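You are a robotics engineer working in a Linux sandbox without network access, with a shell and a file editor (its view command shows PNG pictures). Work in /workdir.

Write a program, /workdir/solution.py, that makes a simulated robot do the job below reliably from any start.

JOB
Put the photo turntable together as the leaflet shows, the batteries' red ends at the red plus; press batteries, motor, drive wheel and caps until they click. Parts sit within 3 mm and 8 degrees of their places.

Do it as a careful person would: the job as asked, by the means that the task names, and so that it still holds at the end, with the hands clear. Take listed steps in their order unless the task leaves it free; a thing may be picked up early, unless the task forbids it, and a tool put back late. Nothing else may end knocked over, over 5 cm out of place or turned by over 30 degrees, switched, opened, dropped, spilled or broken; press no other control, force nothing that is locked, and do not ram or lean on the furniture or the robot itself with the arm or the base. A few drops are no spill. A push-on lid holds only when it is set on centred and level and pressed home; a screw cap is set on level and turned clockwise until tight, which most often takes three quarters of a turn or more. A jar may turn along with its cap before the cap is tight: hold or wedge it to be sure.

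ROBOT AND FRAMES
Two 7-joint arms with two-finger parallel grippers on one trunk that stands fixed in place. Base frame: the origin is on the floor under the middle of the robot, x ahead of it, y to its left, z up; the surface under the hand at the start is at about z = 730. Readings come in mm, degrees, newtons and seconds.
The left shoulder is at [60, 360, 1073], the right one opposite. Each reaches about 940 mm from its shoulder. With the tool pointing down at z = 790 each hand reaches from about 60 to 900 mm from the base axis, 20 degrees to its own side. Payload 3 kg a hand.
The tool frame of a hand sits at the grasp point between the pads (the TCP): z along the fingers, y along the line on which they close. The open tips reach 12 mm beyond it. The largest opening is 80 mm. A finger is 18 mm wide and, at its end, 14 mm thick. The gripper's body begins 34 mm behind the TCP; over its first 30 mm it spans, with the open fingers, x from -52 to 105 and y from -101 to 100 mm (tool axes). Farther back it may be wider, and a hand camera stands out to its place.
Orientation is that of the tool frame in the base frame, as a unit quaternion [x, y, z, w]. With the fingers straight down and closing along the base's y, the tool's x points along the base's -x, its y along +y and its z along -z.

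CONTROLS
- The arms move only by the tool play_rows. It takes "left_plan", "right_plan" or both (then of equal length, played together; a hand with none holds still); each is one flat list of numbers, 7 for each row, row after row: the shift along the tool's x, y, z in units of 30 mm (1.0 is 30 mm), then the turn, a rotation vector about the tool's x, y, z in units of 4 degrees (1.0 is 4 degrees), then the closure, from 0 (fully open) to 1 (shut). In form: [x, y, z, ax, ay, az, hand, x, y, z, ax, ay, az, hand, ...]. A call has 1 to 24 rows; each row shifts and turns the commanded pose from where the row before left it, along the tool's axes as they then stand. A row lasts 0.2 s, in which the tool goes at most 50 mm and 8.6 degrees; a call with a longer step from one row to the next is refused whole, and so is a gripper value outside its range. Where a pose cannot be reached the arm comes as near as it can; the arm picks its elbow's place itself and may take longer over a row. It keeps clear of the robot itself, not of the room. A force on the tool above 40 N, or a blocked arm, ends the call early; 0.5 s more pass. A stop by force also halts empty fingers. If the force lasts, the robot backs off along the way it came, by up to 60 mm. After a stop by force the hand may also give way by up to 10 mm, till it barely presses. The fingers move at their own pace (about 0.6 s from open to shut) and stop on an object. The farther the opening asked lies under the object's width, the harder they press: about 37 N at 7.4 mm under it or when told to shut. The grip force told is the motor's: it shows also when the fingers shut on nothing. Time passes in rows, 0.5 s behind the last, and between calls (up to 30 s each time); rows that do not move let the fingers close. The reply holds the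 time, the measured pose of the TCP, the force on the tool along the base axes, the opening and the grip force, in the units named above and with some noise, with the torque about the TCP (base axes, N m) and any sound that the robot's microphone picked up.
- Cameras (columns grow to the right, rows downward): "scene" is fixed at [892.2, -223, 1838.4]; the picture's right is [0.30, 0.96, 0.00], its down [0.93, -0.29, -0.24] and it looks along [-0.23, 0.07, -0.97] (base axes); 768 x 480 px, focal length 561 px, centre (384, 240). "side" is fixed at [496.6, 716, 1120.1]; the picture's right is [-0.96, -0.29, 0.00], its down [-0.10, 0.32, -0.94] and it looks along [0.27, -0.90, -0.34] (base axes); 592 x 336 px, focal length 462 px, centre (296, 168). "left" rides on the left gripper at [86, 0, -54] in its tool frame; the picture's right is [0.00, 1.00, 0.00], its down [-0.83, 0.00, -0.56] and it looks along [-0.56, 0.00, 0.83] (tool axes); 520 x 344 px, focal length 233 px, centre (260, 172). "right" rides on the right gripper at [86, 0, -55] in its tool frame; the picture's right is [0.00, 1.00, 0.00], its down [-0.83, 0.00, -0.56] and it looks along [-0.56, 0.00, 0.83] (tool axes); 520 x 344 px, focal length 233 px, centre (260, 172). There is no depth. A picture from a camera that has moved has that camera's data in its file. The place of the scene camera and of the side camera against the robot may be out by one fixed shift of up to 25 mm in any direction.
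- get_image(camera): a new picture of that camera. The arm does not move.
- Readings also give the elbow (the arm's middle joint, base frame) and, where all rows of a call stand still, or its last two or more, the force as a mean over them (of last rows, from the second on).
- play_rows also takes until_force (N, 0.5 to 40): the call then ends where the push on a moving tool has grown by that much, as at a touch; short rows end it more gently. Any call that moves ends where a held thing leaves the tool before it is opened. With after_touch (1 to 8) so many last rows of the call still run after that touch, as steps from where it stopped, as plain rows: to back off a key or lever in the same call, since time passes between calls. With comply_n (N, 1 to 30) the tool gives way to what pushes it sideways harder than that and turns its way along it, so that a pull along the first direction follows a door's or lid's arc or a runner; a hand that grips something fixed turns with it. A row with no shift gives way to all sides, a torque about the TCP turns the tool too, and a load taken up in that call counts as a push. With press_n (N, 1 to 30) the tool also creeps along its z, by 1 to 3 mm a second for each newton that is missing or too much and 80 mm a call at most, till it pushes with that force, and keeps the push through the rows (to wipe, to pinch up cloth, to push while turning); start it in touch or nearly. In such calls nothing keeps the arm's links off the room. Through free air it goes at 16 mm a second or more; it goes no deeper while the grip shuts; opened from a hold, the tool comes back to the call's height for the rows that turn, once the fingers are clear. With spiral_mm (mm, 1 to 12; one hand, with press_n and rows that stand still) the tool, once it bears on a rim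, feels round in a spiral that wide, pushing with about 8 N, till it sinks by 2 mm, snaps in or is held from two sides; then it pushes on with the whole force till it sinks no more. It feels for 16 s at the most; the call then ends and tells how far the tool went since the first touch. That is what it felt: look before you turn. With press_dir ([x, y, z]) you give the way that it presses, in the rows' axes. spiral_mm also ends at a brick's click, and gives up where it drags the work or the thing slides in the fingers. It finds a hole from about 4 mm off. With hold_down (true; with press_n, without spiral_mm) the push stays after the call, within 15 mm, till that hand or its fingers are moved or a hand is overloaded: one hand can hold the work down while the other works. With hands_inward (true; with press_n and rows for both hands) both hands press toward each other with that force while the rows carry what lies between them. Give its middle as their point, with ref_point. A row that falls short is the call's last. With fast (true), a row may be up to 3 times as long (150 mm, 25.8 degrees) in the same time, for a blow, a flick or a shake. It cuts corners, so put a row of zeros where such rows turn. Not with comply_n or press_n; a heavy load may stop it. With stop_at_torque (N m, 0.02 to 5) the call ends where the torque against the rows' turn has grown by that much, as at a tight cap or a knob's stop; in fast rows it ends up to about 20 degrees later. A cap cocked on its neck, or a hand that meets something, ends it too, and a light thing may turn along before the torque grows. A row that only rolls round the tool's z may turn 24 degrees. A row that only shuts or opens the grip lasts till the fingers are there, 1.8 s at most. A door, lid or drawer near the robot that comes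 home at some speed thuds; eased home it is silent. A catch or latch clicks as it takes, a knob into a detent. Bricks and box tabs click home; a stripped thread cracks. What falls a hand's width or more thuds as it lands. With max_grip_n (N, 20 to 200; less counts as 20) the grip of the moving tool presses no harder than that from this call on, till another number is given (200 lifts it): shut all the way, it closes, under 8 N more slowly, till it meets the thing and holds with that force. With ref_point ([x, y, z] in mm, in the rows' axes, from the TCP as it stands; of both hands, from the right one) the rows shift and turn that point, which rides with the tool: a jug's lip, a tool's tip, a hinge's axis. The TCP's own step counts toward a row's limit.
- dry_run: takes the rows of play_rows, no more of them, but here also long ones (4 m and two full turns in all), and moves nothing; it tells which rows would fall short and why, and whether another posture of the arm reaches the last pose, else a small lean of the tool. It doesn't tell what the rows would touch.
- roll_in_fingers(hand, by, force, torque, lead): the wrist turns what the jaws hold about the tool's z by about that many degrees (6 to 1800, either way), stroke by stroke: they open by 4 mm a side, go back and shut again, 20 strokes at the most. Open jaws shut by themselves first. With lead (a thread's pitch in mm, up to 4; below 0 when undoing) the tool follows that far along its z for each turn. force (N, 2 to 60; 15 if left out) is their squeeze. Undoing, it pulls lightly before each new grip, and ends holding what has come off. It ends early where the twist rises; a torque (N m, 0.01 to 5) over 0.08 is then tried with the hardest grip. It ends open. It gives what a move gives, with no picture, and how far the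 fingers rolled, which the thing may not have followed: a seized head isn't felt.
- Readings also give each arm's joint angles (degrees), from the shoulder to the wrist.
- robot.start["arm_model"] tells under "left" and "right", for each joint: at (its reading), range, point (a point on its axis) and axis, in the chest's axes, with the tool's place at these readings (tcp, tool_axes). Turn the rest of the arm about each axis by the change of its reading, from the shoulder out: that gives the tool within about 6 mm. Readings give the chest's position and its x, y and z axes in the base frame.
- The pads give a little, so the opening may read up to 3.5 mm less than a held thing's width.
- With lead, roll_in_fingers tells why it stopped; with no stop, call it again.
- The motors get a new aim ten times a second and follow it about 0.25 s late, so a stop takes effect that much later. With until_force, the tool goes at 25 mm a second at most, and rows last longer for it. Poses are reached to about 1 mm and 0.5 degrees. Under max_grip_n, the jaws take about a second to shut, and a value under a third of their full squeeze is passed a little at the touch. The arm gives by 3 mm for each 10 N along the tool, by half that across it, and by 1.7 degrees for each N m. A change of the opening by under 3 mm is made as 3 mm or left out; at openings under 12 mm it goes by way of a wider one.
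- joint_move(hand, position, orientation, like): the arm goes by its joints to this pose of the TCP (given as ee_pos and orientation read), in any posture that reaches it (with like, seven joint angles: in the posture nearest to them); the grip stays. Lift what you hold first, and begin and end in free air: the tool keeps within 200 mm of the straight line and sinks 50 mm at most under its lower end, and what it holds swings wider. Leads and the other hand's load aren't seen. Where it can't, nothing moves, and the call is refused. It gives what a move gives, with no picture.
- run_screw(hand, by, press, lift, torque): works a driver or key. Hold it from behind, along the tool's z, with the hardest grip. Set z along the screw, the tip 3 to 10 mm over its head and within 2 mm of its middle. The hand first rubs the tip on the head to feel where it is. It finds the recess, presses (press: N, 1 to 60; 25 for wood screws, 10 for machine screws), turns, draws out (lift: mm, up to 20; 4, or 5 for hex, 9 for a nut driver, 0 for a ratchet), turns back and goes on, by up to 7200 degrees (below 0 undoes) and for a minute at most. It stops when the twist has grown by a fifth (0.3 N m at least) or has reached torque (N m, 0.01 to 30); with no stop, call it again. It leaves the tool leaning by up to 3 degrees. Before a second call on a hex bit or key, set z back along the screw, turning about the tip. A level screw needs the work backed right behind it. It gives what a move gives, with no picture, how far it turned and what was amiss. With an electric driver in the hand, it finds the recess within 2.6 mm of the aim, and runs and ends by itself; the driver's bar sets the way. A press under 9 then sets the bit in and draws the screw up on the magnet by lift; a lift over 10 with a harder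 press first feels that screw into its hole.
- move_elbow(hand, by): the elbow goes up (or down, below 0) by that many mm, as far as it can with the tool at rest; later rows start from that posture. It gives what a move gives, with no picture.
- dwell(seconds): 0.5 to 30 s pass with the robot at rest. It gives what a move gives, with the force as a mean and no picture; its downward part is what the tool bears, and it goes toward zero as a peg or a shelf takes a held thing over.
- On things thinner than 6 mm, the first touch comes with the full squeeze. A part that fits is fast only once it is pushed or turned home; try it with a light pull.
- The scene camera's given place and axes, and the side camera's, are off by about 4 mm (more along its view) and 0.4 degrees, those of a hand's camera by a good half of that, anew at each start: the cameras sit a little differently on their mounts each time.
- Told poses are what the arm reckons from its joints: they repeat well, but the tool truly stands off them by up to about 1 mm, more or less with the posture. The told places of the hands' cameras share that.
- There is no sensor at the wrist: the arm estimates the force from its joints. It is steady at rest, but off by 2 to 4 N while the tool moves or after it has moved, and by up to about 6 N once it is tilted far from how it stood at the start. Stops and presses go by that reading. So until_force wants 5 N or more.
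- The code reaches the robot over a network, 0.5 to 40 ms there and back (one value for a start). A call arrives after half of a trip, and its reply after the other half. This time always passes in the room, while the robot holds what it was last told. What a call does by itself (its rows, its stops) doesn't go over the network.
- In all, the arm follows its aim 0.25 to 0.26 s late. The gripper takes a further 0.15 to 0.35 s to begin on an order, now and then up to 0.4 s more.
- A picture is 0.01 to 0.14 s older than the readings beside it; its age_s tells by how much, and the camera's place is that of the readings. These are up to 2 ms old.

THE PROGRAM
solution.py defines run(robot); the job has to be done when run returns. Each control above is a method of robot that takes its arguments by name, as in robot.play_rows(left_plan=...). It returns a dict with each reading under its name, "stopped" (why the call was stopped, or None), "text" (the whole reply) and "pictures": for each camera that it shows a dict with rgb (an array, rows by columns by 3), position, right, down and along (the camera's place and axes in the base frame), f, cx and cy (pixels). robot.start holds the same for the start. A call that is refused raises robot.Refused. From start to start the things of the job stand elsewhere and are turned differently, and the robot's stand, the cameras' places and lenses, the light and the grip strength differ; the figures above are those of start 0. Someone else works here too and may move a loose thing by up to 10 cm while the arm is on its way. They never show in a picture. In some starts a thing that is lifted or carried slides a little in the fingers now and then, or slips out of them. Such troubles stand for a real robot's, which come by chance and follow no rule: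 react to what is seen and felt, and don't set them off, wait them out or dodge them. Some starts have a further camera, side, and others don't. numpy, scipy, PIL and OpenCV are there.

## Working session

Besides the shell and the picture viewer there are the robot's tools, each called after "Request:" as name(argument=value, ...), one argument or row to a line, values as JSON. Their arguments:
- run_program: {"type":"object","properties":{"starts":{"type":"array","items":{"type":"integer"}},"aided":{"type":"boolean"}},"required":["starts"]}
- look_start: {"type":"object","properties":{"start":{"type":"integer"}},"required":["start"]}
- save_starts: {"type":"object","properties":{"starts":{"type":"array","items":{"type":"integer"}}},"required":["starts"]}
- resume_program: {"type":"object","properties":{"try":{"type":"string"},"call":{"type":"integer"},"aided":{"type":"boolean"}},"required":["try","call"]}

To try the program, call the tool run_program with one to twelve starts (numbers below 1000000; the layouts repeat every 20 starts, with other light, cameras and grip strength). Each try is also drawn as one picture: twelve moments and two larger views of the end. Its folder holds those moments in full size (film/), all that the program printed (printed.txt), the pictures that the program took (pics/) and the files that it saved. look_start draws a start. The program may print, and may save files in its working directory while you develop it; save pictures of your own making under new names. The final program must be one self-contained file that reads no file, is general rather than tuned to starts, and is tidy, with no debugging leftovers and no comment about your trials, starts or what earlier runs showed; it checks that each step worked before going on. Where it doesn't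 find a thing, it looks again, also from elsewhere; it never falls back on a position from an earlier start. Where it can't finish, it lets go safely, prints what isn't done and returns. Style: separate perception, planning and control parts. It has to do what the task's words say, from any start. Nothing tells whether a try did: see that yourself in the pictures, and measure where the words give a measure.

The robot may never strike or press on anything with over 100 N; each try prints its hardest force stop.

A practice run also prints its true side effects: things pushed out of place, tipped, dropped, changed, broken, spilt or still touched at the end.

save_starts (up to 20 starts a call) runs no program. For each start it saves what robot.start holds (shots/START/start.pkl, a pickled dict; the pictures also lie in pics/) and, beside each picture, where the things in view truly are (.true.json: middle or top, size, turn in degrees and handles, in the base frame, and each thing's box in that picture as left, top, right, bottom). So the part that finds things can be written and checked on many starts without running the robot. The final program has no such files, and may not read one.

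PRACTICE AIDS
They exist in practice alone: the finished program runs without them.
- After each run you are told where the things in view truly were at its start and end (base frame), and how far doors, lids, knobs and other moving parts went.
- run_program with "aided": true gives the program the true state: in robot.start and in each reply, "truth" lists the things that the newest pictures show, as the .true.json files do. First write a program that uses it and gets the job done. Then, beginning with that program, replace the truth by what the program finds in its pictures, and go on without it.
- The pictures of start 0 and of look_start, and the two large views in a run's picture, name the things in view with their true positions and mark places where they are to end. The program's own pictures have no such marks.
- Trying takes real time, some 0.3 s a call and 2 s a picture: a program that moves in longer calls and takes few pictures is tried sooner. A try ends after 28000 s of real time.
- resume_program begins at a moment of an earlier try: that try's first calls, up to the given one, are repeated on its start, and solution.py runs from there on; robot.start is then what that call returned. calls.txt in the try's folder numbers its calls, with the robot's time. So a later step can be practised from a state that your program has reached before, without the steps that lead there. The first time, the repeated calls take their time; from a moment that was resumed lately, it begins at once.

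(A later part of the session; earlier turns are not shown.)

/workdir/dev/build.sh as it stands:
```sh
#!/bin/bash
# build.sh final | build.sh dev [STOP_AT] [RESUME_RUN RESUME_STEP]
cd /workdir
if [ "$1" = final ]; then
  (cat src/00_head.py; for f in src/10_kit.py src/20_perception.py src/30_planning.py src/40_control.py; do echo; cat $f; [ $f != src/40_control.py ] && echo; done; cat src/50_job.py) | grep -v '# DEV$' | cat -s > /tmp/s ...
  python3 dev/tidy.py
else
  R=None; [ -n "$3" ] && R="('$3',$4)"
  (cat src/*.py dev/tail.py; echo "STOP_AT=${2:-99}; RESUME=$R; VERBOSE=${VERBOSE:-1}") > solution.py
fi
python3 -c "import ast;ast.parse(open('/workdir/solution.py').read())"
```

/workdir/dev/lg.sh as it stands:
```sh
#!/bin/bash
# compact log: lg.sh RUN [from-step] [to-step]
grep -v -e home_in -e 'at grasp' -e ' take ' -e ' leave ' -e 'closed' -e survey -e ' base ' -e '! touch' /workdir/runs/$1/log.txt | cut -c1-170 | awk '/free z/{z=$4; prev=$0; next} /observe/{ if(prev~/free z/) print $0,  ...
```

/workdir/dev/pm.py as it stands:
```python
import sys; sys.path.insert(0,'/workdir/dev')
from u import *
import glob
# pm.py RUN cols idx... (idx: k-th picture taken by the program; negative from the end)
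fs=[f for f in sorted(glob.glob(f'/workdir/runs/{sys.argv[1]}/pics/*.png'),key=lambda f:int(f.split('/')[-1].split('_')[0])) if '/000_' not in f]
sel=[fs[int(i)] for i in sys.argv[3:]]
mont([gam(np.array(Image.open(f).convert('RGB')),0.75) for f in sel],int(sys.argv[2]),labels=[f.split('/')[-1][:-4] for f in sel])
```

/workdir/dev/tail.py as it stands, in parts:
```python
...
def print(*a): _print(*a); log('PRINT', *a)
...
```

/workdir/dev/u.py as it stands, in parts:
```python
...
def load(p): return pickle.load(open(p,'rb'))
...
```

```bash
cd /workdir; dev/lg.sh $(ls runs | tail -1) | head -60
```

```text
 406 === step 13 red cap t 0
 411 observe red cap [761.84 -9.48 735.00] [-0.00 0.00 -0.00] 0.84 fz -0.35
 419 hold [0.00 -0.06 0.00] [-0.00 -0.01 0.00] 0.66
 423 probe 0 0 [0.09 -0.27 5.58] entry 9.50 [0.00 0.40 1.30]
 424 down [0.59 -0.77 1.98] [-0.10 0.10 1.80] False
 425    > heard: snap
 425 press 12 [0.29 -0.57 0.78] [-2.60 -0.80 12.10] True
 428 placed [0.32 -0.94 0.55] 0.83
 428 === step 14 grey cap t 545.20
 433 observe grey cap [685.78 -20.88 735.00] [-0.00 0.00 0.00] 0.89 fz 0.07
 441 hold [0.01 -0.01 -0.08] [0.00 -0.13 -0.00] 0.71
 445 probe 0 0 [-0.50 -0.09 5.70] entry 9.50 [-0.40 -0.50 1.10]
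 446 down [-0.30 -0.19 2.00] [-2.00 0.50 5.90] False
 447    > heard: snap
 447 press 12 [-0.30 -0.29 0.80] [-3.10 -1.90 12.50] True
 450 placed [-0.12 -1.08 0.65] 0.81
 450 === step 15 carrier wheel t 568.70
 450 end t 568.70
```

```bash
cd /workdir; dev/build.sh dev 99 017_start26 15
```

```text
(no output)
```

Request:
resume_program(
  try="017_start26",
  call=450,
  aided=true,
)

```text
start 26: the program ran to its end; ended at 696 s after 98 calls; force stops 0; side effects: turn cap is still touched; picture: runs/018_start26/film.png
truly, at the start (base frame, mm): turntable base middle [785.0, -200.0, 759.0], turned -90.0 degrees; roller middle [669.0, -355.0, 747.0], turned -90.0 degrees; roller middle [669.0, -407.0, 747.0], turned -90.0 degrees; roller middle [669.0, -459.0, 747.0], turned -90.0 degrees; roller middle [669.0, -511.0, 747.0], turned -90.0 degrees; roller middle [669.0, -563.0, 747.0], turned -90.0 degrees; roller middle [669.0, -615.0, 747.0], turned -90.0 degrees; circuit board middle [688.0, 48.0, 742.0], turned -93.0 degrees; brass bush middle [740.0, -360.0, 746.0], turned -90.0 degrees; thrust bearing middle [740.0, -425.0, 744.0], turned -90.0 degrees; carrier wheel middle [805.0, -553.0, 745.0], turned -90.0 degrees; platter ring middle [826.0, 152.0, 749.0], turned -93.0 degrees; battery middle [694.0, 203.0, 742.0], turned -93.0 degrees; battery middle [690.0, 123.0, 742.0], turned -93.0 degrees; motor middle [805.0, -360.0, 748.0], turned -90.0 degrees; drive wheel middle [805.0, -425.0, 739.0], turned -90.0 degrees
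truly, at the end (base frame, mm): turntable base middle [727.0, -200.0, 759.0], turned -90.0 degrees; roller middle [748.0, -129.0, 759.0], turned -90.0 degrees; roller middle [686.0, -164.0, 759.0], turned 150.0 degrees; roller middle [686.0, -235.0, 759.0], turned -150.0 degrees; circuit board middle [748.0, -162.0, 752.0], turned -91.0 degrees; carrier wheel middle [748.0, -200.0, 772.0], turned -91.0 degrees; platter ring middle [742.0, -74.0, 770.0], turned -95.0 degrees; battery middle [716.0, -199.0, 754.0], turned -91.0 degrees; motor middle [747.0, -236.0, 755.0], turned 0.0 degrees; drive wheel middle [747.0, -236.0, 765.0], turned -1.0 degrees; centre cap middle [747.0, -201.0, 804.0], turned -109.0 degrees; speed knob middle [636.0, -179.0, 749.0], turned -93.0 degrees; power cap middle [635.0, -221.0, 749.0], turned -93.0 degrees; turntable leaflet middle [1044.0, -211.0, 863.0], turned -89.0 degrees; roller tray middle [765.0, -485.0, 741.0], turned -90.0 degrees; platter tray middle [786.0, 90.0, 736.0], turned -92.0 degrees
Traceback (most recent call last):
  File "solution.py", line 1509, in run
    checkpoint(b); b.build_in(step)
                   ~~~~~~~~~~^^^^^^
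  File "solution.py", line 1430, in build_in
    self.insert(step)
    ~~~~~~~~~~~^^^^^^
  File "solution.py", line 1359, in insert
    raise Trouble("the base is not where it was")
<run_path>.Trouble: the base is not where it was
```

```bash
cd /workdir; grep -v home_in runs/$(ls runs | tail -1)/log.txt | cut -c1-170 | head -70
```

```text
 451 === step 15 carrier wheel t 0
 453 observe carrier wheel [804.74 -552.53 735.33] [-0.02 0.10 -0.15] 0.78
 453 take (-0.15 [-0.02 0.10 0.00]) 65.00 49.20 2.28
 456    free z 0.37
 456 observe carrier wheel [804.93 -552.46 735.05] [0.01 -0.07 -0.17] 0.68
 459    at grasp [-0.30 -0.53 0.24]
 461 closed 58.40 35.50
 462 leave (-0.79 [0.06 -0.22 0.00]) 1.20
 464 hold [-0.03 -0.05 -0.56] [-0.02 -0.08 0.04] 0.75
 464 base [747.06 -199.49 730.05] -0.59 0.67
 468 probe 0 0 [0.29 0.23 14.12] entry 18 [0.60 1.50 -0.70]
 469 down [0.69 0.53 0.62] [0.40 0.90 -0.10] False
 472 base [741.07 -196.35 729.71] 0.27 0.15
 472 placed [0.63 0.40 0.48] 0.71
 472 === step 16 platter ring t 594.40
 476 spot [729.12 51.34 735.00] [0.00 0.00 0.00]
 478 observe platter ring [826.74 152.04 742.21] [-0.19 0.03 0.00] 0.97
 478 take (0.00 [-0.19 0.03 0.00]) 71 51.67 3.16
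 481    free z 0.26
 481 observe platter ring [826.86 152.18 742.02] [-0.23 -0.09 -0.00] 0.85
 484    at grasp [0.17 0.25 0.02]
 486 closed 58.40 36.20
 489 hold [0.09 -0.10 -0.11] [-0.07 0.05 0.00] 0.86
 490    ! touch
 490 set down [730.51 50.13 741.83] [-1.30 0.40 1.60]
 495 observe platter ring [729.79 51.20 741.74] [3.76 1.48 -0.01] 0.97
 495 take (-0.01 [3.76 1.48 0.00]) 71 8.91 6.19
 498 observe platter ring [729.71 51.21 741.64] [3.80 1.44 -0.01] 0.95
 501    at grasp [0.20 -0.55 0.47]
 503 closed 58.40 36.00
 504 leave (-0.59 [0.05 0.33 0.00]) 2.49
 506 hold [-0.00 -0.53 1.05] [-0.01 0.17 0.00] 0.16
 506 base [747.04 -199.59 730.10] 1.12 0.44
 510 probe 0 0 [0.62 -0.17 1.30] entry 5 [-0.40 1.20 -1.00]
 511 down [0.72 -0.17 0.80] [-0.50 1.00 -1.10] False
 514 base [747.04 -199.71 730.20] -1.55 0.39
 514 placed [0.33 -0.20 -0.00] 0.19
 514 === step 17 centre cap t 649.50
 517 spot [710.08 56.21 735.00] [0.00 0.00 0.00]
 520 observe centre cap [850.61 -13.11 734.79] [-0.00 -0.00 0.00] 0.93
 520 take (-165.00 [7.76 -28.98 0.00]) 70 6.70 16.87
 523    free z -0.47
 523 observe centre cap [850.66 -13.21 734.99] [-0.00 -0.00 0.00] 0.82
 526    at grasp [-0.29 0.56 0.21]
 528 closed 56.40 36.00
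 531 hold [-0.03 -0.05 0.29] [0.03 0.17 0.00] 0.93
 532    ! touch
 532 set down [710.44 56.94 735.33] [-0.10 1.50 0.30]
 537 observe centre cap [710.51 56.49 734.56] [-0.07 -0.48 -15.01] 0.95
 537 take (-0.01 [-0.13 -0.47 0.00]) 70 27.28 6.51
 540    free z -0.21
 540 observe centre cap [710.41 56.77 734.99] [-0.07 -0.48 -15.01] 0.93
 543    at grasp [-0.18 0.20 -0.19]
 545 closed 56.10 35.90
 546 leave (-1.53 [-0.03 0.06 0.00]) 6.06
 548 hold [0.01 -0.02 0.08] [0.01 0.09 0.00] 0.86
 548 base [752.35 -200.37 730.00] 1.43 0.21
 548 PRINT Traceback (most recent call last):
  File "solution.py", line 1509, in run
    checkpoint(b); b.build_in(step)
                   ~~~~~~~~~~^^^^^^
  File "solution.py", line 1430, in build_in
    self.insert(step)
    ~~~~~~~~~~~^^^^^^
  File "solution.py", line 1359, in insert
    raise Trouble("the base is not where it was")
<run_path>.Trouble: the base is not where it was

 548 end t 695.60
```

```bash
cd /workdir; ls runs/018_start26/pics | tr '\n' ' '; python3 dev/pm.py 018_start26 3 2 3 4 8 9 10 11 12 13 14 16 -1; sed -n 502,507p runs/018_start26/calls.txt
```

```text
502_right.json 502_right.png 505_right.json 505_right.png 508_right.json 508_right.png 513_right.json 513_right.png 517_right.json 517_right.png 525_right.json 525_right.png 529_left.json 529_left.png 531_left.json 531_left.png 535_left.json 535_left.png 539_left.json 539_left.png 543_left.json 543_left.png 549_right.json 549_right.png 552_right.json 552_right.png 556_right.json 556_right.png 561_right.json 561_right.png 569_right.json 569_right.png 572_right.json 572_right.png 575_right.json 575_right.png 578_right.json 578_right.png 582_right.json 582_right.png 586_right.json 586_right.png 593_right.json 593_right.png 596_right.json 596_right.png 600_right.json 600_right.png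 604_right.json 604_right.png 502 637.3 s get_image
503 638.9 s play_rows
504 639.9 s play_rows
505 642.2 s play_rows
506 642.3 s get_image
507 643.3 s play_rows
```

View /workdir/pics/m.png

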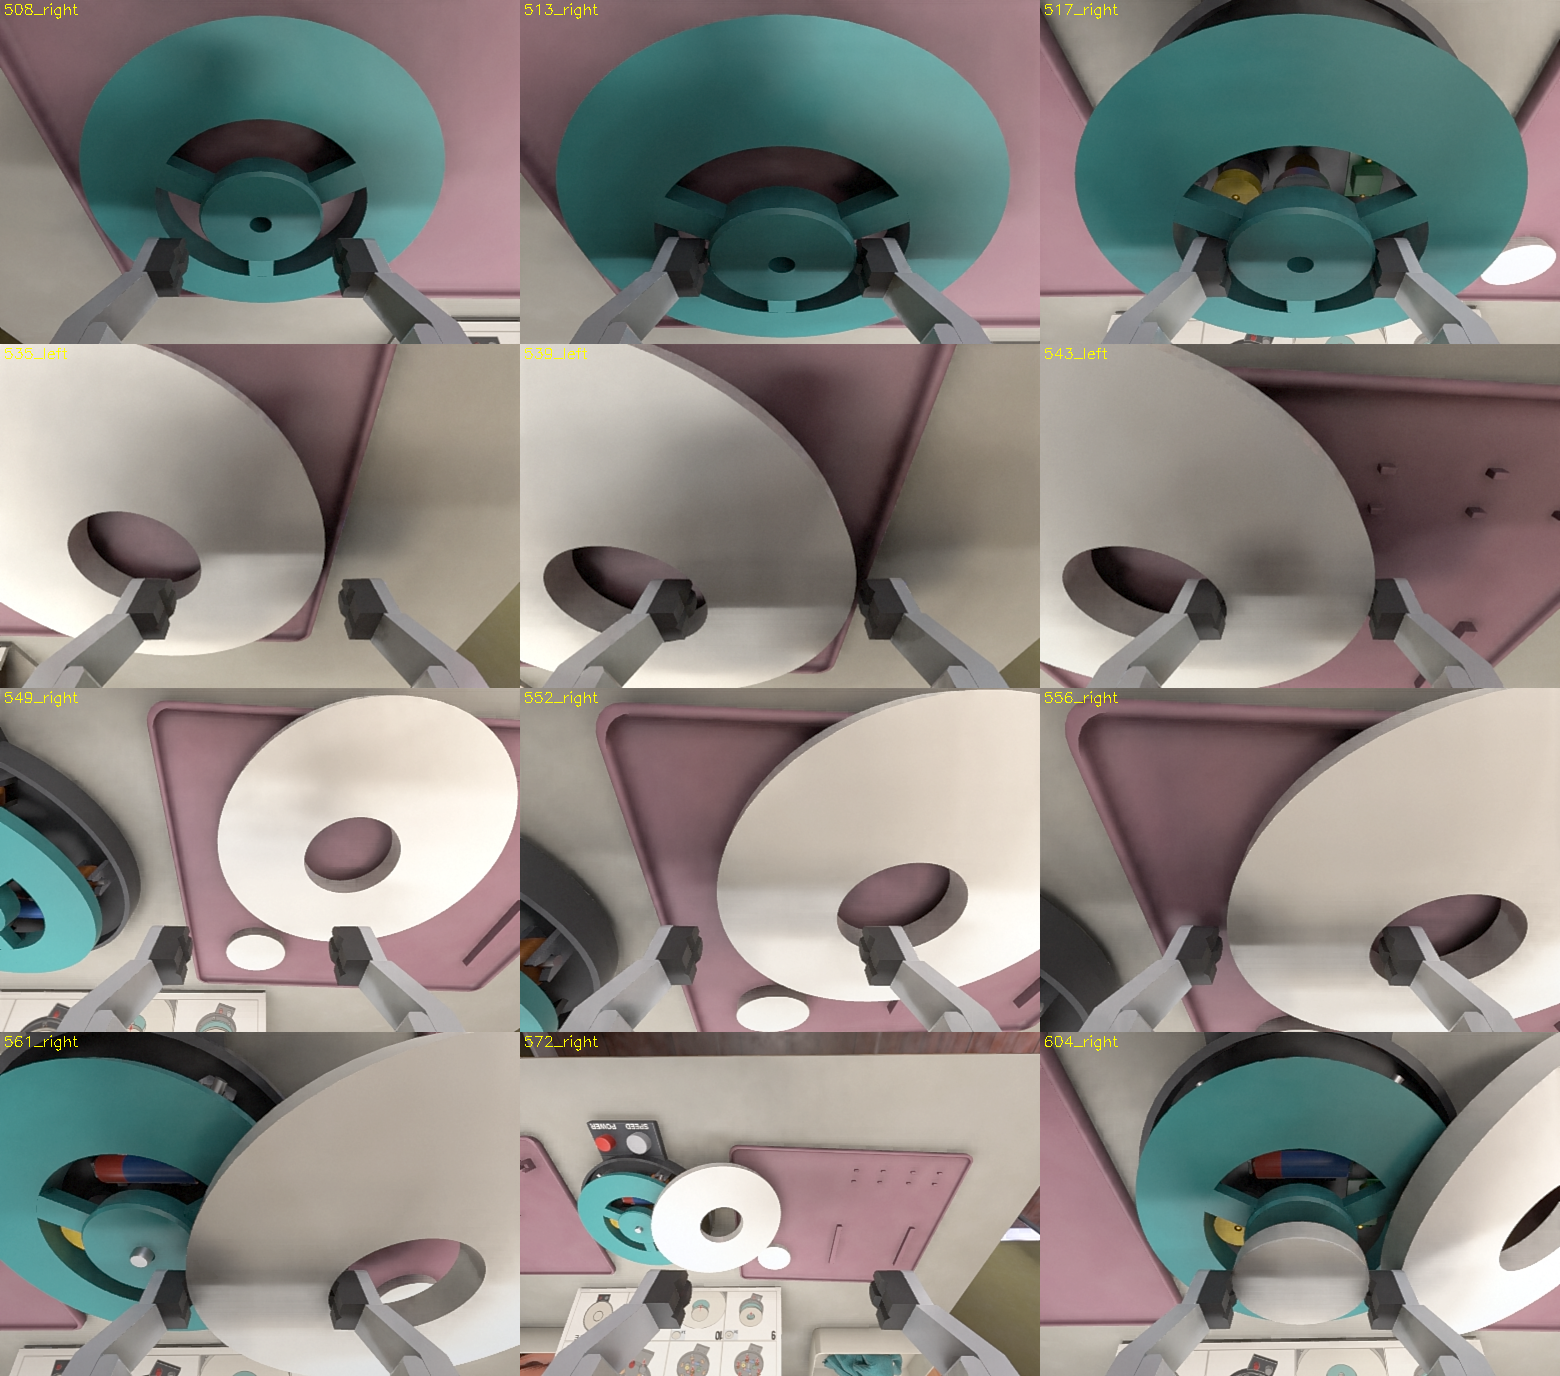

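```bash
cd /workdir
python3 - <<'E'
import json,glob,numpy as np
names={}
for n in range(20):
    T={}
    for c in ('scene','left','right','side'):
        try: j=json.load(open(f'shots/{n}/pics/000_{c}.true.json'))
        except: continue
        for t in (j if isinstance(j,list) else j.get('things',j)):
            T.setdefault(t['name'],t)
    if n==0: print({k:(v.get('middle'),v.get('size')) for k,v in T.items()})
    print(n,{k[-12:]:[round(x) for x in T[k]['middle']]+[T[k].get('turn',T[k].get('turned'))] for k in T if any(w in k for w in('leaflet','tray','base')) or 0})
E
```

```text
{'turntable base': (None, [188.0, 230.0, 58.0]), 'roller': (None, [26.0, 22.0, 22.0]), 'circuit board': (None, [20.0, 36.0, 14.0]), 'brass bush': (None, [22.0, 22.0, 22.0]), 'thrust bearing': (None, [32.0, 32.0, 6.0]), 'carrier wheel': (None, [164.0, 164.0, 21.0]), 'platter ring': (None, [176.0, 176.0, 14.0]), 'battery': (None, [50.0, 14.0, 15.0]), 'motor': (None, [24.0, 24.0, 26.0]), 'drive wheel': (None, [26.0, 26.0, 8.0])}Traceback (most recent call last):
  File "<stdin>", line 11, in <module>
KeyError: 'middle'
```

```bash
cd /workdir; head -c 500 shots/0/pics/000_left.true.json; echo; python3 - <<'E'
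import json,glob,numpy as np
for n in range(20):
    T={}
    for c in ('scene','left','right','side'):
        try: j=json.load(open(f'shots/{n}/pics/000_{c}.true.json'))
        except: continue
        for t in (j if isinstance(j,list) else j.get('things',j)):
            T.setdefault(t['name'],t)
    g=lambda t:[v for k,v in t.items() if k not in('name','size','box') and 'box' not in k]
    print(n,{k[-12:]:g(T[k]) for k in T if any(w in k for w in('leaflet','base'))}, [k for k in T if 'leaf' in k and T[k]['size']] and T['turntable leaflet']['size'])
E
```

```text
{"time_s": 0.0, "things": [{"name": "turntable base", "centre": [791.0, -207.0, 759.0], "size": [188.0, 230.0, 58.0], "yaw": -91.0, "tilt": 0, "foot_top_z": [730.0, 788.0], "box": [0, 117, 119, 229]}, {"name": "roller", "centre": [669.0, -355.0, 747.0], "size": [26.0, 22.0, 22.0], "yaw": -90.0, "tilt": 15, "foot_top_z": [733.0, 760.0]}, {"name": "roller", "centre": [669.0, -407.0, 747.0], "size": [26.0, 22.0, 22.0], "yaw": -90.0, "tilt": 15, "foot_top_z": [733.0, 760.0]}, {"name": "roller", "cen
0 {'rntable base': [[791.0, -207.0, 759.0], -91.0, 0, [730.0, 788.0]]} []
1 {'rntable base': [[795.0, -205.0, 759.0], -90.0, 0, [730.0, 788.0]]} []
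2 {'rntable base': [[785.0, -200.0, 759.0], -90.0, 0, [730.0, 788.0]]} []
3 {'rntable base': [[785.0, -200.0, 759.0], -90.0, 0, [730.0, 788.0]]} []
4 {'rntable base': [[785.0, -200.0, 759.0], -90.0, 0, [730.0, 788.0]]} []
5 {'rntable base': [[785.0, -200.0, 759.0], -90.0, 0, [730.0, 788.0]]} []
6 {'rntable base': [[785.0, -200.0, 759.0], -90.0, 0, [730.0, 788.0]]} []
7 {'rntable base': [[785.0, -200.0, 759.0], -90.0, 0, [730.0, 788.0]]} []
8 {'rntable base': [[778.0, -256.0, 759.0], -92.0, 0, [730.0, 788.0]]} []
9 {'rntable base': [[785.0, -200.0, 759.0], -90.0, 0, [730.0, 788.0]]} []
10 {'rntable base': [[789.0, -195.0, 759.0], -92.0, 0, [730.0, 788.0]]} []
11 {'rntable base': [[781.0, -201.0, 759.0], -92.0, 0, [730.0, 788.0]]} []
12 {'rntable base': [[779.0, -250.0, 759.0], -90.0, 0, [730.0, 788.0]]} []
13 {'rntable base': [[785.0, -200.0, 759.0], -90.0, 0, [730.0, 788.0]]} []
14 {'rntable base': [[785.0, -200.0, 759.0], -90.0, 0, [730.0, 788.0]]} []
15 {'rntable base': [[785.0, -200.0, 759.0], -90.0, 0, [730.0, 788.0]]} []
16 {'rntable base': [[782.0, -197.0, 759.0], -90.0, 0, [730.0, 788.0]]} []
17 {'rntable base': [[790.0, -255.0, 759.0], -87.0, 0, [730.0, 788.0]]} []
18 {'rntable base': [[785.0, -200.0, 759.0], -90.0, 0, [730.0, 788.0]]} []
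19 {'rntable base': [[790.0, -205.0, 759.0], -91.0, 0, [730.0, 788.0]]} []
```

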